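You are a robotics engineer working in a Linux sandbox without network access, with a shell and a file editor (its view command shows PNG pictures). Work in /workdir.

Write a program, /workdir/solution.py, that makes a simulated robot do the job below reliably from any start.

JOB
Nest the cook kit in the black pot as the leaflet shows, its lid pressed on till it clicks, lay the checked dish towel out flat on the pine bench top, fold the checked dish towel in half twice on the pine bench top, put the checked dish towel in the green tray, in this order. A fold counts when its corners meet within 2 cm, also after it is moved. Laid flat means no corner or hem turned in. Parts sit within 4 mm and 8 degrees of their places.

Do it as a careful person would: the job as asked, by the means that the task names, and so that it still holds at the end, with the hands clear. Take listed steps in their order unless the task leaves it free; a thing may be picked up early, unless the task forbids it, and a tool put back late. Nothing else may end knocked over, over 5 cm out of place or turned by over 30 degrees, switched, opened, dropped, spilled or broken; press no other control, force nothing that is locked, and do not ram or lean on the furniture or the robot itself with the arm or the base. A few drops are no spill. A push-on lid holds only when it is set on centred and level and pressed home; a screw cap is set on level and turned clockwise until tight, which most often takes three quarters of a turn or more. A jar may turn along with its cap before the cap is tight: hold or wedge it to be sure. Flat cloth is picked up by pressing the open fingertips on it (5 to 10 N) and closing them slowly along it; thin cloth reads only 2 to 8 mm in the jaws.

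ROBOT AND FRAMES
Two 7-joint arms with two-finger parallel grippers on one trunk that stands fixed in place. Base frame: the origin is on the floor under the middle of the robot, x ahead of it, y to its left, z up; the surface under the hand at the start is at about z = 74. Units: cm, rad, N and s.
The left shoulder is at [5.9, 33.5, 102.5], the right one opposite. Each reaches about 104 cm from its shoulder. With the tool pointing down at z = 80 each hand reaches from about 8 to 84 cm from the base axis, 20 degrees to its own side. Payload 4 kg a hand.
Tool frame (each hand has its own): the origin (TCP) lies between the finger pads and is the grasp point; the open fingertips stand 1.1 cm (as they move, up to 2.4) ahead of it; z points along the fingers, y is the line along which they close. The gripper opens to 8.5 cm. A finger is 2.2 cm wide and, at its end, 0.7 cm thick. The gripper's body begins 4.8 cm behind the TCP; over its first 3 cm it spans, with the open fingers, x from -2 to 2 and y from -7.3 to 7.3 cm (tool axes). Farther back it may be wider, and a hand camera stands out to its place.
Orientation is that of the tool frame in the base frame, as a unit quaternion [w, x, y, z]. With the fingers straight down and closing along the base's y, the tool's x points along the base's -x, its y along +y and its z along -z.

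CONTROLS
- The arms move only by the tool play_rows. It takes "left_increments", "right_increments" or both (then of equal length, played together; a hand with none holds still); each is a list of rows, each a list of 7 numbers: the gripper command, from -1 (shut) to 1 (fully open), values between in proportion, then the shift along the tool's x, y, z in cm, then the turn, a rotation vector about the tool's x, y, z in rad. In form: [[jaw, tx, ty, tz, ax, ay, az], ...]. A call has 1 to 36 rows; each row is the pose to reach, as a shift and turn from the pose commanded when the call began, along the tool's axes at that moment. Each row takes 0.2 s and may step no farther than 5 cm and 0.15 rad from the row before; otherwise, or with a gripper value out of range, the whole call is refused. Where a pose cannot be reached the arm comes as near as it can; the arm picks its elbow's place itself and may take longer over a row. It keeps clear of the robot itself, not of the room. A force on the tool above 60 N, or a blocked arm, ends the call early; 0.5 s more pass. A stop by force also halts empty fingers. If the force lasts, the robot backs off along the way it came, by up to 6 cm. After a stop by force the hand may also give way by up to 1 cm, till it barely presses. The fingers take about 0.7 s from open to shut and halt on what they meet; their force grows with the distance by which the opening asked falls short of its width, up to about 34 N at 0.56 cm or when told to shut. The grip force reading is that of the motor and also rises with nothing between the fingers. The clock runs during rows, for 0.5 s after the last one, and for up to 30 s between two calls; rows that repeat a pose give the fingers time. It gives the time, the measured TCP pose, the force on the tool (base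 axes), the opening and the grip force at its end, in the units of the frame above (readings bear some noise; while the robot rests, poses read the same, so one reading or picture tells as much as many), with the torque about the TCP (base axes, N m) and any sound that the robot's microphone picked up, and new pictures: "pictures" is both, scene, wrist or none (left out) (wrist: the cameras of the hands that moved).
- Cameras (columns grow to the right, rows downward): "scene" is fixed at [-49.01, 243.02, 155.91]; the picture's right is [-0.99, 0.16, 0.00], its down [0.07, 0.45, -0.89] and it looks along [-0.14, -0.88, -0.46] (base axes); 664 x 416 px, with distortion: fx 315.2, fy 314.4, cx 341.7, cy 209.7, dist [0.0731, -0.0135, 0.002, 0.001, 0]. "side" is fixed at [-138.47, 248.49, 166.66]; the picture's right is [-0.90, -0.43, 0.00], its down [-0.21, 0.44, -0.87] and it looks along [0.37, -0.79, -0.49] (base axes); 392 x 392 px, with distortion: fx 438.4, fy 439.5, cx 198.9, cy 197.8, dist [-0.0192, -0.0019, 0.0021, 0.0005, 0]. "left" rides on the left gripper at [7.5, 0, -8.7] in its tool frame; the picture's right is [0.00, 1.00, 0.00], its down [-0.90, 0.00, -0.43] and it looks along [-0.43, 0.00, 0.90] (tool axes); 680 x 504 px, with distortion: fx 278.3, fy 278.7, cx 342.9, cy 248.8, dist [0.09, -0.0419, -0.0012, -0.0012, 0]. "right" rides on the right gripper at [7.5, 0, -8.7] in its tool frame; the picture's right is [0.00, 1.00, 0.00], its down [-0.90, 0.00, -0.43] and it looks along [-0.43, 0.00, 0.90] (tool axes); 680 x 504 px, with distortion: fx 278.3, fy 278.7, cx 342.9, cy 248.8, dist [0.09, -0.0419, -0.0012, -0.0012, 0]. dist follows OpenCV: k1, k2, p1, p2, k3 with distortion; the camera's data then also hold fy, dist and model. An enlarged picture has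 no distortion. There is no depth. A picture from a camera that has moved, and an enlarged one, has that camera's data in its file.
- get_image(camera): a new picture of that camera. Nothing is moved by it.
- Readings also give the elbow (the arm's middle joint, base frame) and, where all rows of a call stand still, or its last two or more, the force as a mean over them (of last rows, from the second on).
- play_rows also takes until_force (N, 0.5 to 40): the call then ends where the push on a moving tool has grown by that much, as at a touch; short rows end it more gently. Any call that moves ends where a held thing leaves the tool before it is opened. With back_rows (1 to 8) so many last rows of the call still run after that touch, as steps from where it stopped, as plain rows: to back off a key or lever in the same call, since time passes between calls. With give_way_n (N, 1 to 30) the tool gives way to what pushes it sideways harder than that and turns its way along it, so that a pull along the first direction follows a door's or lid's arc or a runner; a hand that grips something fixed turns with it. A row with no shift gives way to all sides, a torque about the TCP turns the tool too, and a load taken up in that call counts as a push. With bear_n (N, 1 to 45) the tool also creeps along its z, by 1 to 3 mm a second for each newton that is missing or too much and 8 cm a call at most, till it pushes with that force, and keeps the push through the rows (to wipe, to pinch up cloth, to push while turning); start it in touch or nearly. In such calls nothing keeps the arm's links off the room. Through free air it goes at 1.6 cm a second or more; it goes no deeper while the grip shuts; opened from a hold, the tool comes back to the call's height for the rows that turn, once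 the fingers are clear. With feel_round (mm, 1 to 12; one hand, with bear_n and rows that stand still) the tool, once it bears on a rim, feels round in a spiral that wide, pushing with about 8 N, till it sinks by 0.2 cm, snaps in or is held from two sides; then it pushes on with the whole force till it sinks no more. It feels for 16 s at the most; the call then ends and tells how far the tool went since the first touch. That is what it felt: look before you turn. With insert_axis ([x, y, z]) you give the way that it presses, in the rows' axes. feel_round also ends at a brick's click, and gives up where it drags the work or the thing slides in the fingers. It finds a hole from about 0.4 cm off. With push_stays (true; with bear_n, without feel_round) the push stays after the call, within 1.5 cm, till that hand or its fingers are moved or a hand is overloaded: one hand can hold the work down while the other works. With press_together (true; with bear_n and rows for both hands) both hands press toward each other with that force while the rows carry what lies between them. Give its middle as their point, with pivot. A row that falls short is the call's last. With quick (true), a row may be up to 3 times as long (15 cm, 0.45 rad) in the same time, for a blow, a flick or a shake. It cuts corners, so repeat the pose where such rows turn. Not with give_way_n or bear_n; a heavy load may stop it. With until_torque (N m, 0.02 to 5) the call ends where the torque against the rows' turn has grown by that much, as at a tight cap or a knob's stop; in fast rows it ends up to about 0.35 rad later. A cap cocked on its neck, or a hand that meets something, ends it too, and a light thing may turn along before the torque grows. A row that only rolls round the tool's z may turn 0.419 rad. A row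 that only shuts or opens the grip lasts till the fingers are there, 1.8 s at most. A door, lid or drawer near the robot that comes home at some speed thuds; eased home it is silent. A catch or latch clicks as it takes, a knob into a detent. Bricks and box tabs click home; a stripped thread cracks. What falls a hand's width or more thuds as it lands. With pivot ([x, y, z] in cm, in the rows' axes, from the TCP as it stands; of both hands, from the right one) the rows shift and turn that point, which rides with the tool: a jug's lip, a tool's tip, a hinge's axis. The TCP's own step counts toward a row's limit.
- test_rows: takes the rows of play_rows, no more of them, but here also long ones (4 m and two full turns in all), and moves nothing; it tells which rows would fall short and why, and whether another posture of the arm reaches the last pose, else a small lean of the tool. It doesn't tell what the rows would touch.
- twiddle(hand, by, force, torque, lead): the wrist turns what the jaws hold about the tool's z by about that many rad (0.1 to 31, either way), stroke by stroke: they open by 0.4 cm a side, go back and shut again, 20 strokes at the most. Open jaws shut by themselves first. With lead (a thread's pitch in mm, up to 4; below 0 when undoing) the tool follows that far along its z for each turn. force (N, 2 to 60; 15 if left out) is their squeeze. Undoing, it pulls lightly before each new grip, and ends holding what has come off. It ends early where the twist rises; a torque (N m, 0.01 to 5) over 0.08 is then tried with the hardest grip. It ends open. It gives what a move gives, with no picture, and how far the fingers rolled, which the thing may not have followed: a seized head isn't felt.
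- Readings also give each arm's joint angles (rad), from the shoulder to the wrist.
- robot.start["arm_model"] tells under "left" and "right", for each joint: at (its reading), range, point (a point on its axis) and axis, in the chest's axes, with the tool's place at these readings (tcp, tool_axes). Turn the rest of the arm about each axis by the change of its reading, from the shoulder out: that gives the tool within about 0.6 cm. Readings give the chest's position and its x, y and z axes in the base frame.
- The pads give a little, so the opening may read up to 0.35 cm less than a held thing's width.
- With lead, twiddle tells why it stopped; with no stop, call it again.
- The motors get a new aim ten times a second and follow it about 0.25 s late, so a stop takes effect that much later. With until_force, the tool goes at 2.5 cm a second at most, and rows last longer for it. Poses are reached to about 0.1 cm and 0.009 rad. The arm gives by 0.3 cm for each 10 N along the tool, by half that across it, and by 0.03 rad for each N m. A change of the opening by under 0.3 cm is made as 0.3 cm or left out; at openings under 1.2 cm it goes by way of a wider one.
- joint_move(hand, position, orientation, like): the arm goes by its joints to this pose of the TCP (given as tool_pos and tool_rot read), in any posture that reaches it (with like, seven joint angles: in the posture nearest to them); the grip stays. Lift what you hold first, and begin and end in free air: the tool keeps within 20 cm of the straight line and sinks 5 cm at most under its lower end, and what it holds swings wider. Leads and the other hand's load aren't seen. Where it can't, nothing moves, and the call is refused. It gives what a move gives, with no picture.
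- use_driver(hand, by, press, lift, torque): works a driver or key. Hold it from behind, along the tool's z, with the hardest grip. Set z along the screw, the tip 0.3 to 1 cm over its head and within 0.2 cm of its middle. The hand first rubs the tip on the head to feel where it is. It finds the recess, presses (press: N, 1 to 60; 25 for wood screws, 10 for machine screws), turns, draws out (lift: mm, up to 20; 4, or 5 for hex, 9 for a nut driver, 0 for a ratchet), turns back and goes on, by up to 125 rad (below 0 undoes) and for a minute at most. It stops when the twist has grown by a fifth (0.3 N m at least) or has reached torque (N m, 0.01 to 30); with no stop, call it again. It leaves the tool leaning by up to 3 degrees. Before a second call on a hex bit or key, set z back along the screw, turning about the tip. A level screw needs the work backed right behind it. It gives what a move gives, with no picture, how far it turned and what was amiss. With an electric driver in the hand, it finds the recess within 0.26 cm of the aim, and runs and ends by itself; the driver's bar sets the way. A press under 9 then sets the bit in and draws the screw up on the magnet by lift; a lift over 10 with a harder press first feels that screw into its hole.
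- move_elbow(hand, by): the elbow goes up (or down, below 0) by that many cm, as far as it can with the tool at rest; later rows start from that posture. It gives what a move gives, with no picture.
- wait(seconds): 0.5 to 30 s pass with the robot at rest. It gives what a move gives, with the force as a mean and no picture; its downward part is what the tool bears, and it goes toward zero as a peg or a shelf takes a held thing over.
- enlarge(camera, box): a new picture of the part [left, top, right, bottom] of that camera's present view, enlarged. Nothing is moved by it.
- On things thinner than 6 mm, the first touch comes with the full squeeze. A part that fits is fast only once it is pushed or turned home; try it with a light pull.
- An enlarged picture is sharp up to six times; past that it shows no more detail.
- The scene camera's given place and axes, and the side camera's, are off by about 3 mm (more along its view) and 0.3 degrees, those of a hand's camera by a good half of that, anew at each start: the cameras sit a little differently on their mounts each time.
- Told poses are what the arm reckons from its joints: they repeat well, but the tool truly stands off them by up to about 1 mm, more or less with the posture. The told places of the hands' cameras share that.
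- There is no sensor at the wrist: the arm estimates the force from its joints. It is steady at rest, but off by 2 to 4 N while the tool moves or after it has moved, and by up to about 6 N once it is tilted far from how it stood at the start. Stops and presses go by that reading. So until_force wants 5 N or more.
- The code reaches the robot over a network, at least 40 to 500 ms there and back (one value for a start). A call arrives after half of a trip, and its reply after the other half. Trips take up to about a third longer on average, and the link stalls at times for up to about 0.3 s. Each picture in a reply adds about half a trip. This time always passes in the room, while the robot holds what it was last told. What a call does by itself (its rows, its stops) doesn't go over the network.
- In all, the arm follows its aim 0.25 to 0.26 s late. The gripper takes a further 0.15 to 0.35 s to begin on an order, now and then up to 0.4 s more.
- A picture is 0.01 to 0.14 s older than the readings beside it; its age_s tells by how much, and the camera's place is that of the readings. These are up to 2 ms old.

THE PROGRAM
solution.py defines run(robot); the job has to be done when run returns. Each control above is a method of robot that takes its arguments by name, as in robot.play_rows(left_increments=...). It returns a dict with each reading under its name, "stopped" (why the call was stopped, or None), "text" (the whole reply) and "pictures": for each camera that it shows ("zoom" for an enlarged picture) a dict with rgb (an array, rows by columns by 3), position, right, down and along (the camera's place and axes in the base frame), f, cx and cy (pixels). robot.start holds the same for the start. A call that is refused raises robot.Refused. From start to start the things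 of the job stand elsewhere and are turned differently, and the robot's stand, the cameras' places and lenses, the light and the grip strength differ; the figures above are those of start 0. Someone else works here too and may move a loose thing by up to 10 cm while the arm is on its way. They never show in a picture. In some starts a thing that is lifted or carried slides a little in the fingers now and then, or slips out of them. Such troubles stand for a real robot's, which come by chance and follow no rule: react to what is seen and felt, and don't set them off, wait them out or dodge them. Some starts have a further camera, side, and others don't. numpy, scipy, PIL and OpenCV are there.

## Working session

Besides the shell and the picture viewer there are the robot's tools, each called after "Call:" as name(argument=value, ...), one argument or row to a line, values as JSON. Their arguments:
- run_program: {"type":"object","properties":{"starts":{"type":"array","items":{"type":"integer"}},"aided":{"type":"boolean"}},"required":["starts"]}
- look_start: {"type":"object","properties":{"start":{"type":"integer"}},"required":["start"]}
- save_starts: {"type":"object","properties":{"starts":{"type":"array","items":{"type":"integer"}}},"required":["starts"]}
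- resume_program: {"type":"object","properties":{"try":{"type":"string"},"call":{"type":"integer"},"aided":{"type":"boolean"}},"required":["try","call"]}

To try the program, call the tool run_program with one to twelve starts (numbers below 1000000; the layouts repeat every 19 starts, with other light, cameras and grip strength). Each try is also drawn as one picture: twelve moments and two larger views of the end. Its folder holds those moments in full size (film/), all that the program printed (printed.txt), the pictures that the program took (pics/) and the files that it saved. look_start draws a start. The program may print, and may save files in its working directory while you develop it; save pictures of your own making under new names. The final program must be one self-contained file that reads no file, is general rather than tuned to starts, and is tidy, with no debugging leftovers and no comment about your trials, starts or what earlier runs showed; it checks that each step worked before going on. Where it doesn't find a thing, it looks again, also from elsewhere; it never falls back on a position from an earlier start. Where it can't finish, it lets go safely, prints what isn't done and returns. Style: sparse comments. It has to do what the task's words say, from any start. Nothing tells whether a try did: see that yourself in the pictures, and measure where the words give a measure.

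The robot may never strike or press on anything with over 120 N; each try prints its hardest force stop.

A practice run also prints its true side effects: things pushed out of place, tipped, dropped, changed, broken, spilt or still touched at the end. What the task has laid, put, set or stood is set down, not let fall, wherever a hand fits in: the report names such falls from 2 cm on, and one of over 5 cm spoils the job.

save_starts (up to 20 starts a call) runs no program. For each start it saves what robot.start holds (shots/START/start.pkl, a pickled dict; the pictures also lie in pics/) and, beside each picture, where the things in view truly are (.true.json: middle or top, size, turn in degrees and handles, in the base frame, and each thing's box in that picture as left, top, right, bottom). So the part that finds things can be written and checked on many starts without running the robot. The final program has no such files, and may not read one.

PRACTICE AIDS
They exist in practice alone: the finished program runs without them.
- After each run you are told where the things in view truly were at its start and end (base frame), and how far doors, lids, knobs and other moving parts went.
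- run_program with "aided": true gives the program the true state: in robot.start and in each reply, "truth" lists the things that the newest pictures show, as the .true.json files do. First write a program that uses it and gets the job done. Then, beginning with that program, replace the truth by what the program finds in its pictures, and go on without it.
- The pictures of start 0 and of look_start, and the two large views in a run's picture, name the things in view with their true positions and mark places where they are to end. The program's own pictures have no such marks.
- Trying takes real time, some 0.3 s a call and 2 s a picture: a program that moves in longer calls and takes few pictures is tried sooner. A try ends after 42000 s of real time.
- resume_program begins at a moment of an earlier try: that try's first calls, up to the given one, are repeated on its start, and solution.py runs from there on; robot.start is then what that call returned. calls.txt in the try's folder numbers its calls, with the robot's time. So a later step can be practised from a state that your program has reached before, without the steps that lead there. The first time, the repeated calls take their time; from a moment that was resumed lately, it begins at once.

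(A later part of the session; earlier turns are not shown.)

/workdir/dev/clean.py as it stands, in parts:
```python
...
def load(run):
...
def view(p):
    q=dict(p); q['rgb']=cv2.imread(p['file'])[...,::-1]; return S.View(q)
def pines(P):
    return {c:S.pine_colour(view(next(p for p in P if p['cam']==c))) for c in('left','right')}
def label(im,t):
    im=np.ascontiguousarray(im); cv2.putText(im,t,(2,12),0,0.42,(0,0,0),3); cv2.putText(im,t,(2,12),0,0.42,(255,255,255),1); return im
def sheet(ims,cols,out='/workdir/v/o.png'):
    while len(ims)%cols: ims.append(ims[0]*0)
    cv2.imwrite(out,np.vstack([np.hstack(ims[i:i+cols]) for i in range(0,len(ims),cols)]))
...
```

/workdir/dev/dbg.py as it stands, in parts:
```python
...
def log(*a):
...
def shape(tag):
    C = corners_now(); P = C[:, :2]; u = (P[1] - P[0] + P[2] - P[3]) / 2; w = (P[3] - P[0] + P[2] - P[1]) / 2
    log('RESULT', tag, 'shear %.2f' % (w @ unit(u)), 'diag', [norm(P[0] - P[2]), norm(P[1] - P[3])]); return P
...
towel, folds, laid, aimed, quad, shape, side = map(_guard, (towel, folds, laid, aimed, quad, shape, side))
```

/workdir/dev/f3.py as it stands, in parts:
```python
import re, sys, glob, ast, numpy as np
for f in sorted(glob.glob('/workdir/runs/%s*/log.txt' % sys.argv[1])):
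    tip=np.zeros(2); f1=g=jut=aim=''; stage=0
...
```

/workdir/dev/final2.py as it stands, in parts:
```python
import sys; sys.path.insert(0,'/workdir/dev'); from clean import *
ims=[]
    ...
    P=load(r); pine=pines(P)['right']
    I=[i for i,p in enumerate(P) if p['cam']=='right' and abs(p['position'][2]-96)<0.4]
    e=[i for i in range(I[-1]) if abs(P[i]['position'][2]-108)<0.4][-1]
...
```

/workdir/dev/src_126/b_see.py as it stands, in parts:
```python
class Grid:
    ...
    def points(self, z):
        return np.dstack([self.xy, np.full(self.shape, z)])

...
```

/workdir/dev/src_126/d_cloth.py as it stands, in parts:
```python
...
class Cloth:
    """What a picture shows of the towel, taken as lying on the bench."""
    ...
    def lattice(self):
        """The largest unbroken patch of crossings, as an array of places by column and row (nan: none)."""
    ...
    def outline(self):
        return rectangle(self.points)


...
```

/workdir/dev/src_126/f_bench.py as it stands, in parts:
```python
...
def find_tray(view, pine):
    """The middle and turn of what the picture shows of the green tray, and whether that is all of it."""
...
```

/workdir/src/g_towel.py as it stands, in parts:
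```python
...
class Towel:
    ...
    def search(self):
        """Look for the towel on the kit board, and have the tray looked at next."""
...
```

View /workdir/v/o.png

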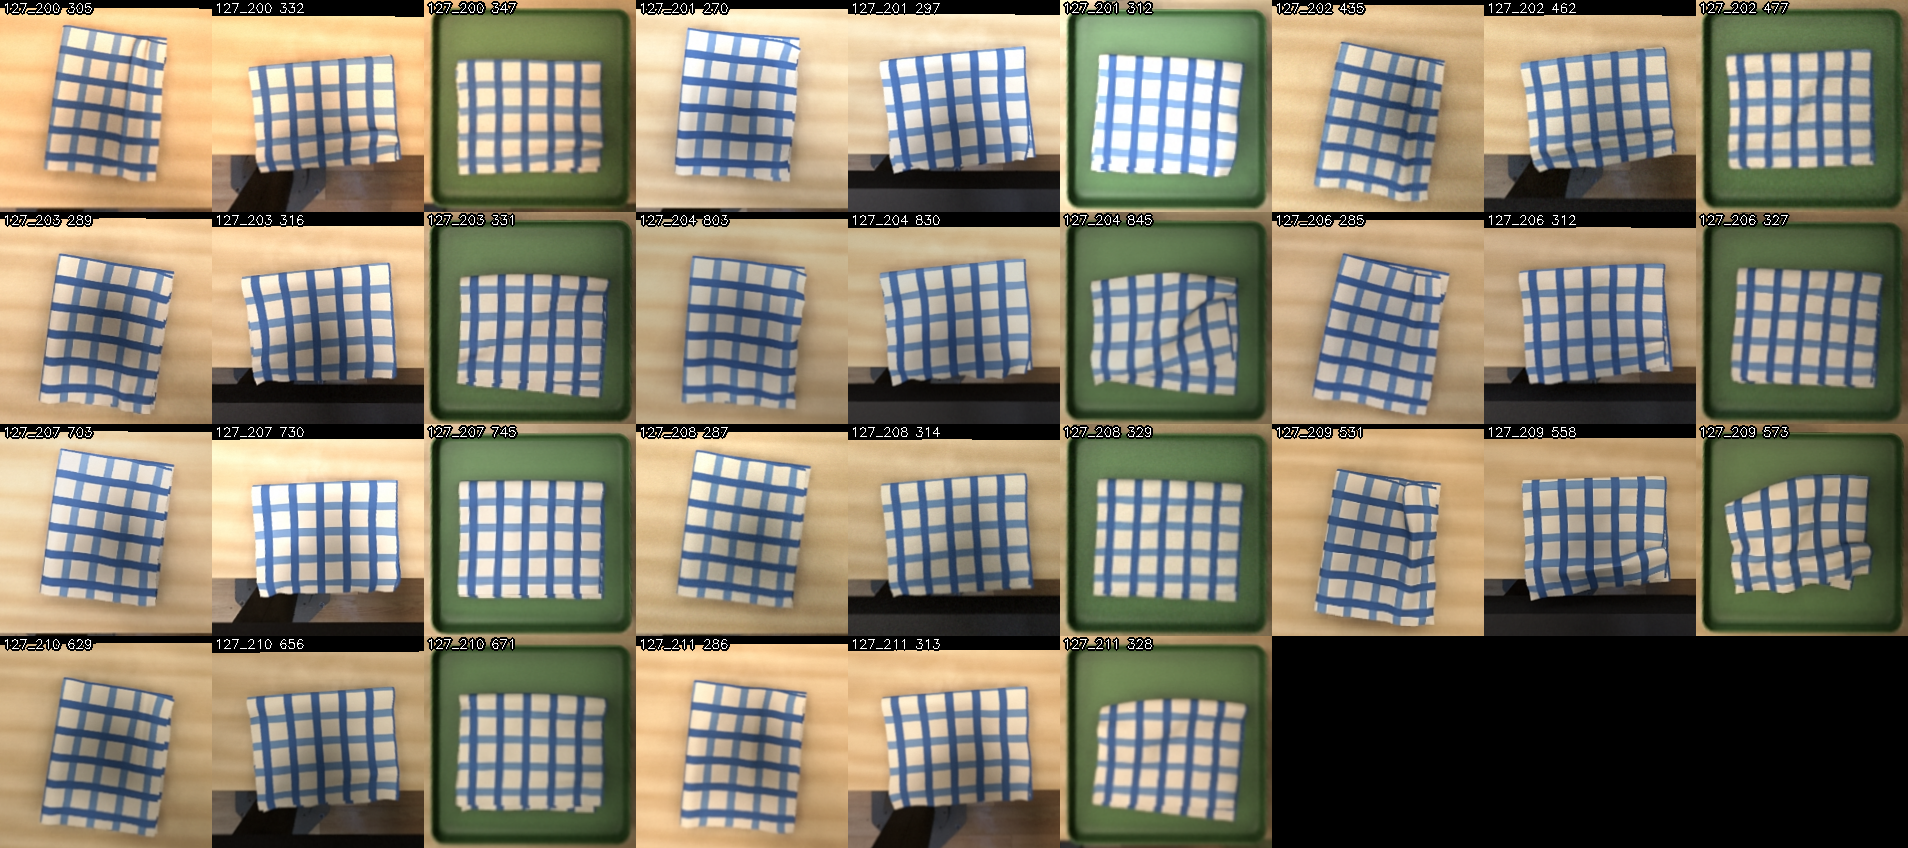

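```bash
cd /workdir && python3 - <<'E'
import glob,re,ast,numpy as np
for f in sorted(glob.glob('runs/1[0-2]*/log.txt')):
    st={}; g=''
    for l in open(f):
        m=re.search(r'RESULT (checked|slid|gripped|stowed) max',l)
        if 'corner grip' in l:
            v=l.split('grip')[1].split()[:3]; g='in %s w %.2f'%(v[0],float(v[1])+0.0025*float(v[2]))
        if not m: continue
        C=np.array(ast.literal_eval(re.search(r'\[\[.*\]\]', l).group(0))); c=np.array(ast.literal_eval(re.search(r'at (\[.*\])', l).group(1)))
        t=m.group(1)
        if t=='checked' and 'gripped' in st: continue
        st[t]=(C,c)
        if t=='stowed':
            if len(st)==4:
                b=st['gripped'][0][:,2].argmin(); o=[i for i in range(4) if i!=b]; s=f[5:-8]
                for k in ('checked','slid','gripped','stowed'):
                    C,c=st[k]; d=C[b]-C[o].mean(0)
                    d=(d[1],d[0],d[2]) if k=='checked' else (d[0],-d[1],d[2])
                    s+=' %s(%4.1f %4.1f %4.1f)'%(k[:2],*d)
                    if k=='slid': s+=' z%4.1f'%(C[b,2]+c[2])
                print(s,g,'max',l.split('max')[1].split()[0])
            st={}
E
cat dev/t_z1.py; sed -n 1,60p dev/dbg.py
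```

```text
110_start132 ch( 0.3  0.4  0.1) sl( 0.1  0.3  0.5) z-0.1 gr( 0.1  0.3 -0.3) st( 0.0 -0.3 -0.2) in 0.88 w 0.51 max 1.3
111_start137 ch( 1.0  0.0 -0.4) sl( 1.0 -0.3 -0.4) z-0.4 gr( 1.3 -0.0 -0.4) st(-1.3 -1.5  0.7) in 0.98 w 0.47 max 3.4
111_start138 ch( 0.1  0.5 -0.2) sl(-0.1  0.4  0.3) z-0.4 gr(-0.1  0.3 -0.2) st( 0.0  0.4 -0.0) in 0.83 w 0.52 max 2.7
111_start139 ch( 0.7  0.3 -0.4) sl( 0.8  0.2 -0.4) z-0.4 gr( 0.8  0.4 -0.8) st(-1.7 -0.9  0.6) in 0.84 w 0.47 max 2.9
111_start140 ch(-0.6  0.5 -0.4) sl( 0.9  0.5 -1.4) z-2.7 gr( 1.6  1.2 -1.7) st(-3.0 -1.5  0.5) in 1.42 w 0.48 max 4.0
111_start140 ch(-1.4  1.1  0.3) sl(-1.4  1.4  0.2) z-0.2 gr(-1.6  0.9 -0.8) st(-0.8  2.0  0.0) in 1.13 w 0.48 max 3.7
111_start141 ch(-0.5  0.5 -0.7) sl(-0.3  0.6 -1.2) z-0.7 gr(-0.4  0.8 -0.9) st(-2.2  0.5  1.3) in 1.18 w 0.50 max 3.5
111_start141 ch(-0.3  0.4 -1.2) sl( 1.0  0.6 -2.1) z-2.2 gr(-0.0  1.2 -1.4) st(-2.2 -0.2  0.9) in 0.90 w 0.50 max 3.1
111_start143 ch( 0.8  0.0 -0.7) sl( 1.2 -0.1 -1.1) z-0.9 gr( 1.0  0.2 -0.6) st(-1.5 -0.8  0.9) in 1.11 w 0.51 max 2.8
111_start144 ch(-0.1  0.0 -0.3) sl( 0.0 -0.0 -0.4) z-0.6 gr( 0.2  0.3 -0.4) st(-1.4 -0.2  0.4) in 0.61 w 0.49 max 2.4
111_start147 ch( 0.4  0.0 -0.6) sl( 0.5  0.0 -0.4) z-0.6 gr( 0.5  0.3 -0.5) st(-1.2 -0.6  0.7) in 0.88 w 0.49 max 2.3
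113_start148 ch( 0.7 -0.4 -0.7) sl( 1.0 -0.4 -0.7) z-1.4 gr( 1.1 -0.1 -0.4) st( 1.1 -1.0 -0.5) in 0.89 w 0.52 max 2.1
113_start150 ch(-0.2 -0.1 -0.4) sl( 0.0 -0.2 -0.8) z-1.4 gr( 0.2  0.1 -0.3) st(-0.3 -0.6 -0.7) in 0.96 w 0.50 max 1.7
113_start152 ch( 0.1  1.0 -0.3) sl( 0.4  1.0 -0.4) z-0.5 gr( 0.5  1.0 -1.2) st( 0.4  0.5 -0.5) in 0.91 w 0.47 max 1.4
113_start157 ch(-0.0  0.1 -0.6) sl( 0.2  0.2 -0.8) z-0.6 gr( 0.1  0.2 -0.5) st(-0.6 -0.1 -0.9) in 1.07 w 0.53 max 1.6
113_start158 ch(-1.2  1.1 -0.6) sl(-0.1  1.5 -2.0) z-1.9 gr(-1.2  1.4 -1.7) st(-1.4  1.7 -1.1) in 0.09 w 0.45 max 3.6
113_start158 ch(-0.6  0.2 -1.1) sl( 0.3  0.2 -2.0) z-2.2 gr(-0.4  0.9 -0.9) st(-0.8 -0.0 -1.3) in 1.06 w 0.53 max 2.6
113_start159 ch(-0.7  0.3 -0.5) sl( 0.2  0.4 -1.5) z-2.2 gr(-0.1  0.5 -0.7) st(-0.7  0.1 -0.7) in 0.89 w 0.54 max 1.4
113_start159 ch(-0.6  0.0 -0.7) sl( 1.2  0.1 -1.9) z-2.8 gr( 1.2  1.1 -1.5) st( 0.8  0.8 -0.8) in 1.18 w 0.55 max 2.2
119_start160 ch( 0.4  0.3 -0.5) sl( 0.5  0.3 -0.7) z-0.7 gr( 0.3  0.6 -0.7) st( 0.0 -0.1 -0.6) in 0.70 w 0.50 max 1.1
119_start161 ch(-0.5  0.5 -0.3) sl( 0.1  0.6 -1.4) z-1.8 gr(-0.3  0.8 -0.9) st(-0.5  0.7 -0.3) in 1.01 w 0.49 max 1.8
119_start162 ch(-0.8  0.5 -0.7) sl(-0.2  0.7 -1.6) z-1.5 gr(-0.6  1.0 -1.0) st(-1.4  0.7 -0.7) in 1.04 w 0.52 max 2.4
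119_start163 ch(-0.4  0.3 -0.7) sl(-0.0  0.3 -1.0) z-1.1 gr( 0.1  0.4 -0.7) st(-0.5  0.2 -0.9) in 0.84 w 0.51 max 1.9
119_start164 ch( 0.2  0.2 -0.7) sl( 0.7  0.1 -1.3) z-1.3 gr( 0.2  0.3 -0.6) st(-0.3  0.2 -0.5) in 0.63 w 0.52 max 1.2
119_start164 ch(-0.4  0.4 -0.9) sl( 0.7  0.4 -1.8) z-2.4 gr(-0.1  0.5 -0.7) st(-0.5  0.2 -0.7) in 0.90 w 0.52 max 1.8
119_start165 ch( 0.4  2.0 -0.5) sl( 0.9  1.9 -0.3) z-0.7 gr( 0.8  1.6 -1.9) st( 0.2  1.6 -0.6) in 0.98 w 0.51 max 2.7
119_start167 ch(-0.3  0.7 -0.3) sl(-0.1  0.6 -0.7) z-0.6 gr(-0.1  0.8 -0.9) st(-0.7  0.8 -0.4) in 1.03 w 0.50 max 1.5
119_start168 ch(-0.1  0.5 -0.6) sl( 0.2  0.7 -1.1) z-1.0 gr(-0.0  0.8 -0.9) st(-0.3  0.1 -0.7) in 0.93 w 0.48 max 1.2
119_start168 ch(-0.1  0.8 -0.7) sl( 0.2  0.8 -1.1) z-0.9 gr(-0.1  0.8 -1.0) st(-0.1  0.3 -0.9) in 0.84 w 0.48 max 1.3
119_start169 ch( 0.2  0.0 -0.5) sl( 0.0 -0.0 -0.6) z-0.6 gr( 0.2  0.2 -0.4) st(-0.2 -0.1 -0.3) in 0.73 w 0.50 max 1.5
119_start170 ch( 0.1  0.7 -0.3) sl( 0.2  0.8 -0.5) z-0.5 gr( 0.4  0.7 -1.0) st(-0.3  0.9 -0.5) in 0.63 w 0.51 max 1.5
119_start171 ch( 0.3  0.0 -0.6) sl( 1.2  0.2 -1.6) z-1.4 gr( 0.3  0.1 -0.5) st( 0.0  0.4 -0.5) in 0.96 w 0.54 max 1.0
126_start172 ch( 0.4  0.2 -0.5) sl( 0.4  0.2 -0.6) z-0.2 gr( 0.3  0.4 -0.7) st( 0.1 -0.0 -0.3) in 0.71 w 0.50 max 0.5
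126_start173 ch(-0.9  0.3 -0.8) sl( 1.5  0.2 -2.1) z-3.1 gr( 1.9  0.9 -1.5) st( 1.6  0.3 -0.7) in 1.10 w 0.62 max 2.0
126_start174 ch(-0.0  0.5 -0.4) sl( 0.2  0.6 -0.4) z-0.9 gr( 0.2  0.7 -0.8) st(-0.1  0.4 -0.6) in 0.77 w 0.50 max 1.7
126_start175 ch(-0.1  0.6 -0.6) sl( 0.5  0.8 -0.8) z-2.1 gr( 0.2  0.8 -1.1) st(-0.5  0.5 -0.5) in 0.86 w 0.51 max 1.4
126_start176 ch(-0.1  0.2 -0.4) sl( 0.2  0.5 -1.2) z-1.9 gr( 0.0  0.5 -0.7) st( 0.0  0.1 -0.4) in 0.46 w 0.48 max 0.9
126_start176 ch( 0.1 -0.0 -0.4) sl( 0.2  0.0 -0.8) z-1.8 gr( 0.1  0.2 -0.6) st(-0.4 -0.3 -0.5) in 1.03 w 0.48 max 1.1
126_start177 ch(-0.3  0.2 -0.8) sl( 0.2  0.4 -1.4) z-1.7 gr(-0.3  0.6 -0.6) st(-0.7  0.2 -0.6) in 1.09 w 0.52 max 1.5
126_start178 ch(-0.6  0.6 -0.4) sl(-0.1  0.8 -0.8) z-1.3 gr(-0.3  0.7 -1.0) st(-0.8  0.4 -0.5) in 0.98 w 0.50 max 1.9
126_start180 ch(-0.8  0.1 -0.5) sl(-0.2  0.1 -1.6) z-1.9 gr(-0.5  0.3 -0.5) st(-1.2 -0.2 -0.7) in 1.08 w 0.51 max 2.2
126_start182 ch(-0.2 -0.0 -0.2) sl(-0.2  0.1 -0.7) z-0.9 gr(-0.1  0.2 -0.4) st(-0.8 -0.2 -0.2) in 0.86 w 0.49 max 1.1

def claim(name, n):
    for i in range(n):
        try:
            os.mkdir('/tmp/claim_%s_%d' % (name, i)); return i
        except FileExistsError: pass
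    return _random.SystemRandom().randrange(n)
def body(robot):
    V = dict(press=18, press2=12, rows=(0.1, 4.4), gap=8.2, mid=3.0, gap2=8.0); V.update(VARIANTS[claim(NAME, len(VARIANTS))]); print(V)
    a, b, t = setup(robot, *EB); f = t.fingers; t.layers = 2
    cloth = t.look(t.place(18, 22), 118); lattice = cloth.lattice()
    if lattice[4, -1, 0] < lattice[4, 0, 0]: lattice = lattice[:, ::-1]
    C0 = corners_now()
    poses = t.poses_for(t.line_pinches([sheet_fit(lattice, (4, row))[0] for row in V['rows']], V['gap']))
    a.travel('left', within_reach('left', poses['left'].shifted(x=-3, y=20, z=16)), 96)
    t.approach(poses)
    def snap(tag, hands=('left',)):
        TAG[0] = tag
        for h in hands: a.look(h, (220, 170, 460, 350))
        print(tag, np.round(corners_now() - C0, 1)[:, 1], np.round([a.width(h) for h in HANDS], 2), np.round([a.squeeze(h) for h in HANDS]), np.round([f.tip(h)[1] for h in HANDS], 2))
    f.press(poses, V['press']); snap('pressed', ())
    f.stroke(HANDS, 5.0, V['press'], 4); snap('g6')
    f.stroke(HANDS, V['mid'], V['press'], 5); snap('mid', HANDS)
    a.both({h: a.pose(h).shifted(z=1.6) for h in HANDS}, step=0.5); snap('off', ())
    again = {h: a.pose(h).but(p=at(f.tip(h), BENCH + 0.2 + 1.1 * np.sin(norm(p.lean))) - p.matrix[:, 2] * tip_ahead(V['gap2']), gap=V['gap2']) for h, p in poses.items()}
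    a.jaws(HANDS, [V['gap2']] * 2); snap('reopened')
    a.both({h: p.shifted(z=0.2) for h, p in again.items()}, step=0.5, until_force=V['press2'] + 4)
    a.play({h: [a.pose(h)] * 7 for h in HANDS}, bear_n=V['press2']); snap('pressed2', ())
    f.stroke(HANDS, 3.0, V['press2'], 6); snap('g3')
    f.stroke(HANDS, 0.0, V['press2'], 4); snap('shut', HANDS)
    a.both({h: a.pose(h).shifted(z=0.4) for h in HANDS})
    for _ in range(2):
        weak = [h for h in HANDS if a.squeeze(h) < 15 and f.holding(h)]
        if weak: print('weak', weak); a.jaws(weak, [max(a.width(h) for h in weak) + 0.35, 0, 0, 0])
    f.carry(f.line()._replace(middle=at(f.line().middle, 90))); a.pause(0.5); C = corners_now(); snap('hang')
    print('hang z', np.round(C[:, 2] - f.tip('left')[2], 1), 'x', np.round(C[:, 0] - C[:, 0].min(), 1))
    side('hang', at(f.line().middle, 86), 22)
    E, B = EB; y = min(B - 14.5, -6); span = f.line().span; depth = 12.0; end = E + depth + 6
    line = lambda x, z: Line(vec(x, y, z), np.pi / 2, span); high = BENCH + depth + 2
    f.carry(line(E + 12, high), line(E - 3, high), step=2.5); a.pause(0.8)
    f.carry(line(E - 3, high - 6), line(end - 6, BENCH + 4), line(end - 1, BENCH + 1.8), line(end, BENCH + 1.2), step=1.5)
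    def state(tag): C = corners_now(); print(tag, 'max %.1f' % max(norm(p - q) for p in C for q in C), np.round(C - C.mean(0), 1).tolist())
    state('laid')
    a.jaws(HANDS, [3.0] * 2); a.both({h: a.pose(h).shifted(x=5.5) for h in HANDS}, step=0.7); state('toppled'); f.withdraw(HANDS)
    TAG[0] = 'end'; t.layers = 4; t.look(t.place(16, 14), 104); state('end')
NAME, EB = 'zb', (21.75, 2.0)
VARIANTS = [dict(gap=6.8, press=15, mid=2.0, gap2=7.4, press2=10)]
run = spied(body)

# ================================================================ development hooks
import pickle, traceback, os, time as _time
KEEP, TRUTH, TAG = [], {}, ['']

class Spy:
    def __init__(s, robot):
        s._r = robot; s.Refused = robot.Refused; s.start = robot.start; s.now = dict(robot.start); s._note(robot.start); s.n = 0
    def _note(s, r):
        for t in r.get('truth') or []: TRUTH[t['name']] = t
        if 'left_tool_pos' in r: s.now = {k: v for k, v in r.items() if k not in ('pictures', 'truth', 'arm_model')}
        if r.get('pictures'):
            pics = {k: dict(p, rgb=cv2.imencode('.jpg', np.ascontiguousarray(p['rgb']), [cv2.IMWRITE_JPEG_QUALITY, 96, cv2.IMWRITE_JPEG_SAMPLING_FACTOR, cv2.IMWRITE_JPEG_SAMPLING_FACTOR_444])[1]) for k, p in r['pictures'].items() if k not in ('scene', 'side')}
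            KEEP.append({'pictures': pics, 'truth': r.get('truth'), 'last': s.now, 'tag': TAG[0]})
        for x in (r.get('text') or '').split('\n'):
            if 'out of reach' in x or 'heard' in x or ('stopped' in x and 'force on the tool changed' not in x): log('   !!', x[:170])
        return r
    def __getattr__(s, name):
        f = getattr(s._r, name)
        def call(**kw):
            s.n += name != 'test_rows'
            return s._note(f(**kw)) if name != 'test_rows' else f(**kw)
        return call

SPY, LOG = [None], []
def log(*a):
    s = SPY[0]
    def f(v):
        if isinstance(v, (np.ndarray, list, tuple)):
            try: return str(np.round(np.array(v, float), 2).tolist())
            except Exception: return str(v)
        return f'{v:.2f}' if isinstance(v, (float, np.floating)) else str(v)
    LOG.append((f"[{s.n} {s.now.get('time', 0):.0f}s p{len(KEEP) - 1}] " if s else '') + ' '.join(f(v) for v in a))

def spied(body):
    def run(robot):
        SPY[0] = Spy.__new__(Spy); SPY[0].n = 0; SPY[0].now = {}; SPY[0].__init__(robot)
        try:
            body(SPY[0])
        except Exception:
            log(traceback.format_exc()); print(traceback.format_exc().strip().split('\n')[-1][-200:])
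        finally:
            pickle.dump(KEEP, open('keep.pkl', 'wb')); open('log.txt', 'w').write('\n'.join(LOG) + '\n')
    return run

TRUE_NAME = {'pot': 'black billy pot', 'windscreen ring': 'windscreen ring', 'brass dish': 'brass dish', 'can stove': 'purple can stove', 'flame cover': 'orange flame cover', 'fuel measure': 'white fuel measure', 'lid': 'billy lid'}
def T(part): return np.array(TRUTH.get(TRUE_NAME[part.name], {}).get('centre', [np.nan] * 3)[:2])
def TZ(part): return TRUTH.get(TRUE_NAME[part.name], {}).get('centre', [np.nan] * 3)[2] - part.height / 2
def towel(tag=''):
    t = TRUTH['checked dish towel']; C = np.array(t['own_corners'])
    log(tag, 'towel', ' '.join('%.0f,%.0f,%.1f' % (c[0], c[1], c[2] - 74) for c in C), t['lies_open'], 'top %.1f' % (t['top_z'] - 74), 'sides', ' '.join('%.1f' % norm(C[i] - C[i - 1]) for i in range(4))); return C
def corners_now():
    SPY[0].get_image(camera='scene'); KEEP.pop()
    return np.array(TRUTH['checked dish towel']['own_corners'])
def folds(tag):
    C = corners_now() if tag in ('laid', 'hang') else np.array(TRUTH['checked dish towel']['own_corners'])
    if np.ptp(C[:, :2], axis=0).max() > 20:
        C = C[np.argsort(-C[:, 1])]; P = [c[np.argsort(-c[:, 2])] for c in (C[:2], C[2:])]
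        log('RESULT', tag, 'bottom-top L', np.round(P[0][1] - P[0][0], 1), 'R', np.round(P[1][1] - P[1][0], 1))
    elif tag == 'hang':
```

```bash
cd /workdir && grep -c "0.18 \* across" dev/src_11*/g_towel.py dev/src_126/g_towel.py; for r in 113 119 126; do grep -h "fold1 bottom-top" runs/${r}_*/log.txt | sed 's/.*R \[//; s/,.*//' | tr '\n' ' '; echo; done; python3 dev/clean.py 127_204 22 7
```

```text
dev/src_111/g_towel.py:0
dev/src_113/g_towel.py:0
dev/src_118/g_towel.py:0
dev/src_119/g_towel.py:1
dev/src_126/g_towel.py:1
-0.2 0.3 0.8 -2.0 0.5 1.0 0.4 0.5 0.7 0.6 0.7 0.2 0.7 0.3 
0.3 0.4 1.3 0.5 0.6 0.1 0.5 0.4 -1.5 0.6 0.5 0.7 0.4 -0.4 0.4 -0.7 0.7 0.2 
-0.1 0.6 0.6 0.2 0.7 0.5 0.2 0.6 0.7 -0.6 0.4 0.2 0.1 -0.1 
144 228s r z130 finf/1.00 (1, 3) 3 
203 372s r z130 finf/1.00 (3, 3) 7 
259 519s r z130 f33/0.49 (9, 11) 82 3.3
285 582s r z130 finf/1.00 (2, 3) 5 
365 785s r z130 f0/0.16 (9, 11) 99 1.1
374 806s r z130 f0/0.12 (9, 11) 99 0.5
445 972s r z130 finf/1.00 (4, 5) 20 
528 1186s r z130 finf/1.00 (8, 11) 66 
584 1330s r z130 finf/1.00 (8, 8) 36 
662 1529s r z130 finf/1.00 (7, 11) 40 
756 1780s r z130 f0/0.11 (9, 11) 99 0.4
```

View /workdir/v/o.png

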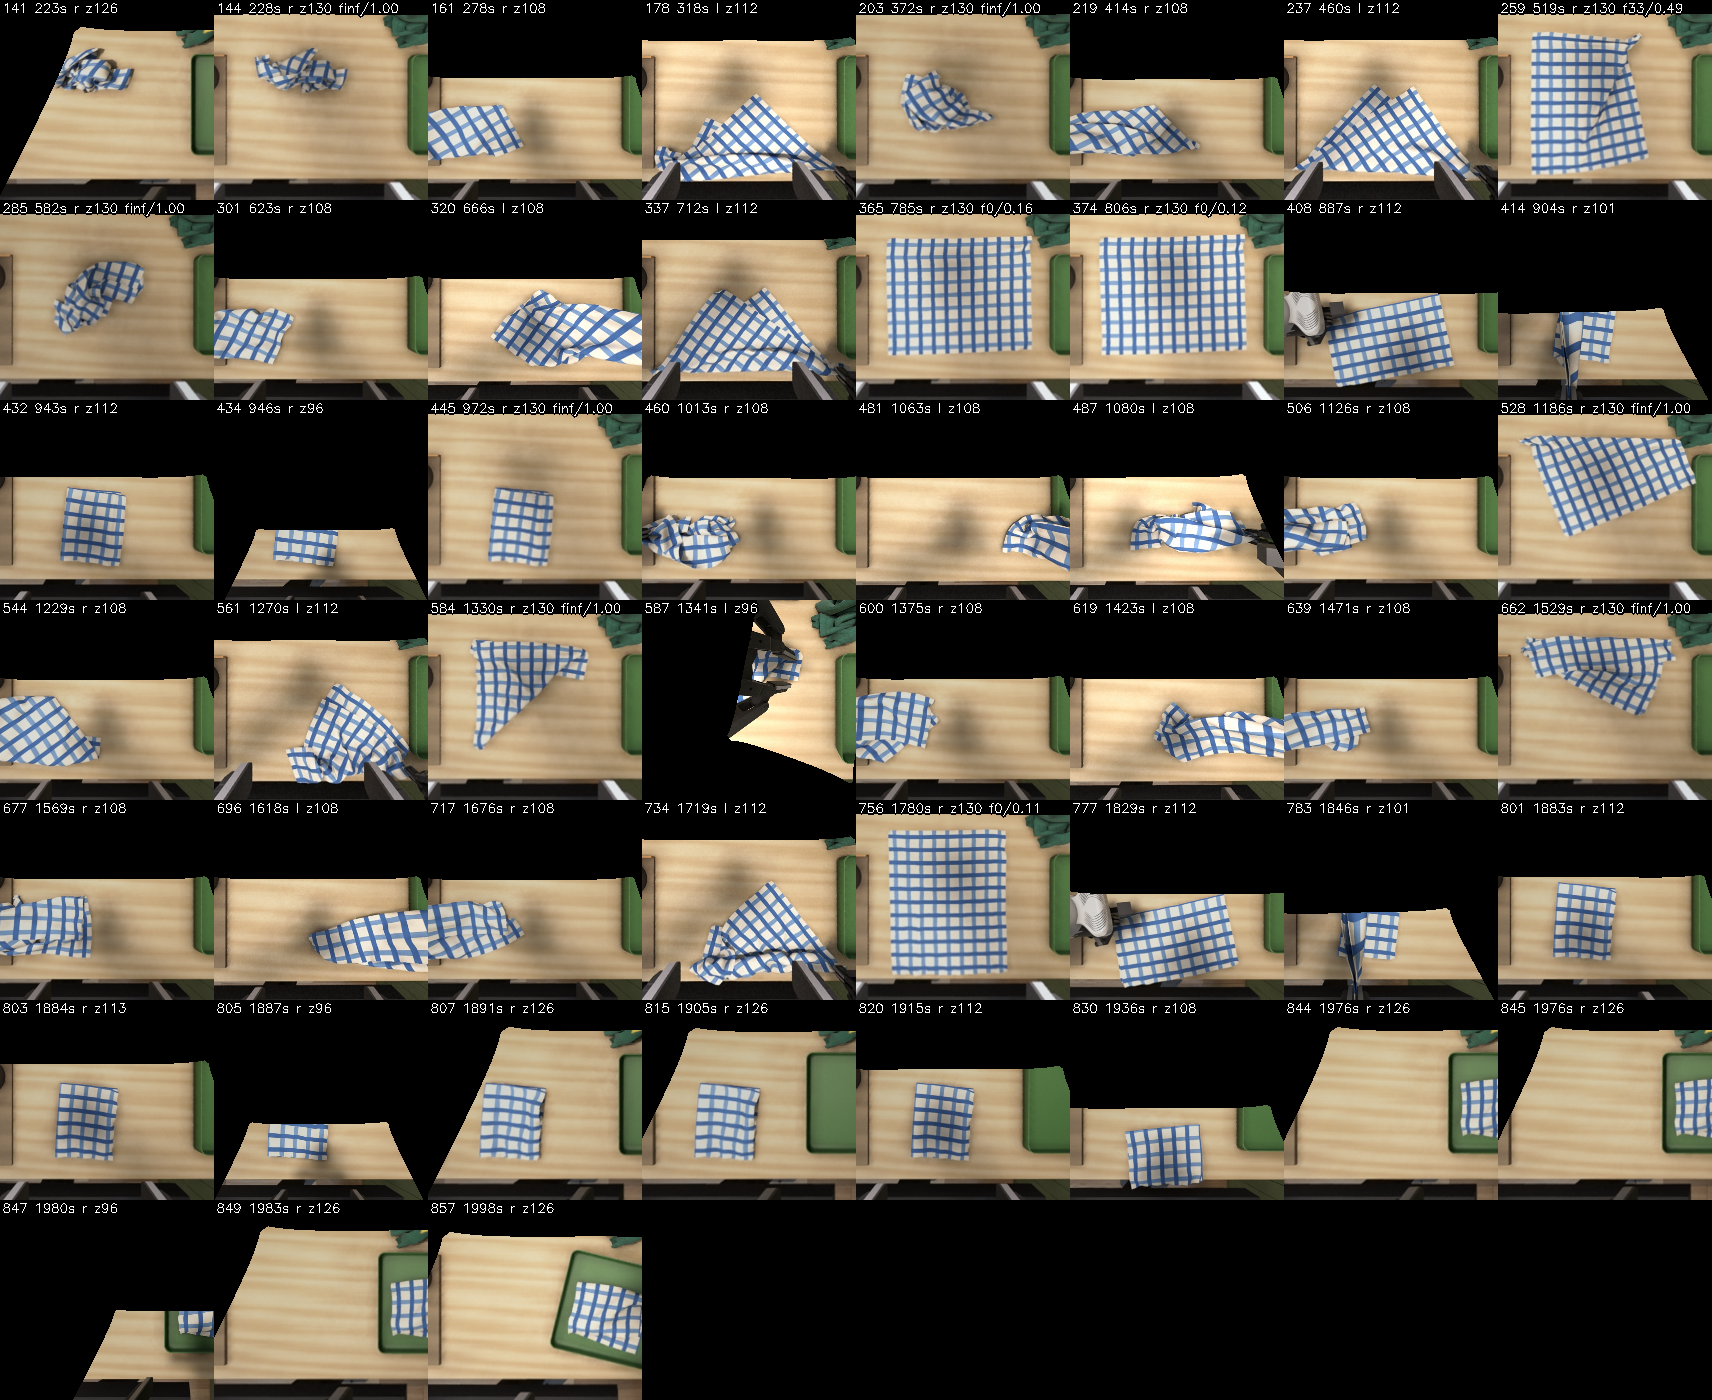

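```bash
cd /workdir && cat > dev/final3.py <<'E'
import sys; sys.path.insert(0,'/workdir/dev'); from clean import *
ims=[]
for d in sorted(glob.glob('/workdir/runs/%s'%sys.argv[1])):
    r=os.path.basename(d).replace('start','')
    P=load(r); pine=pines(P)['right']
    for i,p in enumerate(P):
        if p['cam']=='right' and abs(p['position'][2]-96)<0.4 and abs(P[i-1]['position'][2]-126)<0.4:
            v=view(P[i-1]); tray,_=S.find_tray(v,pine); m=tray.centre
            cl=S.Cloth(v,pine,m-24,m+24,8.5,75.0); L=cl.lattice(); s=cl.outline()[2]
            hull=cv2.contourArea(cv2.convexHull(cl.points.astype(np.float32)))
            print(r,L.shape[:2],np.isnan(L[...,0]).sum(),np.round(s-S.SIZE/2,1),'area %.2f fill %.2f hull %.2f'%(cl.area/np.prod(S.SIZE/2),cl.area/s.prod(),hull/np.prod(S.SIZE/2)))
            ims.append(label(top(P[i-1],0,0,0.15,tuple(m-16),tuple(m+16),75.0)[:212,:212],r))
sheet(ims,7)
E
python3 dev/final3.py '12[67]_*'; grep -h "corner grip" runs/1[12]*/log.txt | sed 's/.*grip//' | awk '{printf "%.2f\n",$2+0.0025*$3}' | sort -n | uniq -c | tr '\n' ';'
```

```text
126_172 (4, 5) 0 [-0.7 -0.2] area 0.81 fill 0.84 hull 0.87
126_173 (4, 5) 1 [-0.4 -0.2] area 0.83 fill 0.86 hull 0.91
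126_174 (4, 5) 0 [ 0. -0.] area 0.85 fill 0.85 hull 0.92
126_175 (4, 5) 0 [-0.4  0. ] area 0.87 fill 0.89 hull 0.93
126_176 (4, 5) 1 [-0.6  0.1] area 0.80 fill 0.82 hull 0.86
126_176 (4, 5) 0 [0.1 0.1] area 0.91 fill 0.90 hull 0.97
126_177 (4, 5) 2 [-0.7  0. ] area 0.82 fill 0.85 hull 0.88
126_178 (4, 5) 0 [-0.7  0.1] area 0.86 fill 0.89 hull 0.92
126_180 (4, 5) 0 [0.1 0. ] area 0.82 fill 0.82 hull 0.89
126_182 (4, 5) 0 [-0.1  0.2] area 0.88 fill 0.88 hull 0.94
127_200 (4, 5) 0 [-0.8 -0.4] area 0.82 fill 0.88 hull 0.88
127_201 (4, 5) 0 [-0.4 -0.5] area 0.84 fill 0.87 hull 0.91
127_202 (4, 5) 0 [-0.7  0.1] area 0.86 fill 0.89 hull 0.92
127_203 (4, 5) 0 [-0.2  0.3] area 0.89 fill 0.89 hull 0.94
127_204 (5, 5) 5 [-0.2  0.2] area 0.84 fill 0.84 hull 0.90
127_206 (4, 5) 0 [-0.6 -0. ] area 0.87 fill 0.90 hull 0.93
127_207 (4, 5) 0 [-0.2 -0. ] area 0.88 fill 0.90 hull 0.94
127_208 (4, 5) 0 [-0.2 -0.1] area 0.87 fill 0.88 hull 0.94
127_209 (4, 5) 0 [-1.3  0.1] area 0.77 fill 0.82 hull 0.83
127_210 (4, 5) 0 [-0.2 -0. ] area 0.85 fill 0.86 hull 0.92
127_210 (4, 5) 0 [-0.4  0.2] area 0.85 fill 0.87 hull 0.92
127_211 (4, 5) 0 [-0.3 -0.2] area 0.82 fill 0.84 hull 0.89
      1 0.29;      5 0.30;     14 0.31;      9 0.32;     13 0.33;     13 0.34;      3 0.35;      2 0.36;      5 0.41;      1 0.44;      2 0.45;      3 0.47;      6 0.48;      4 0.49;      9 0.50;      7 0.51;      7 0.52;      2 0.53;      2 0.54;      1 0.55;      1 0.62;      1 0.81;
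```

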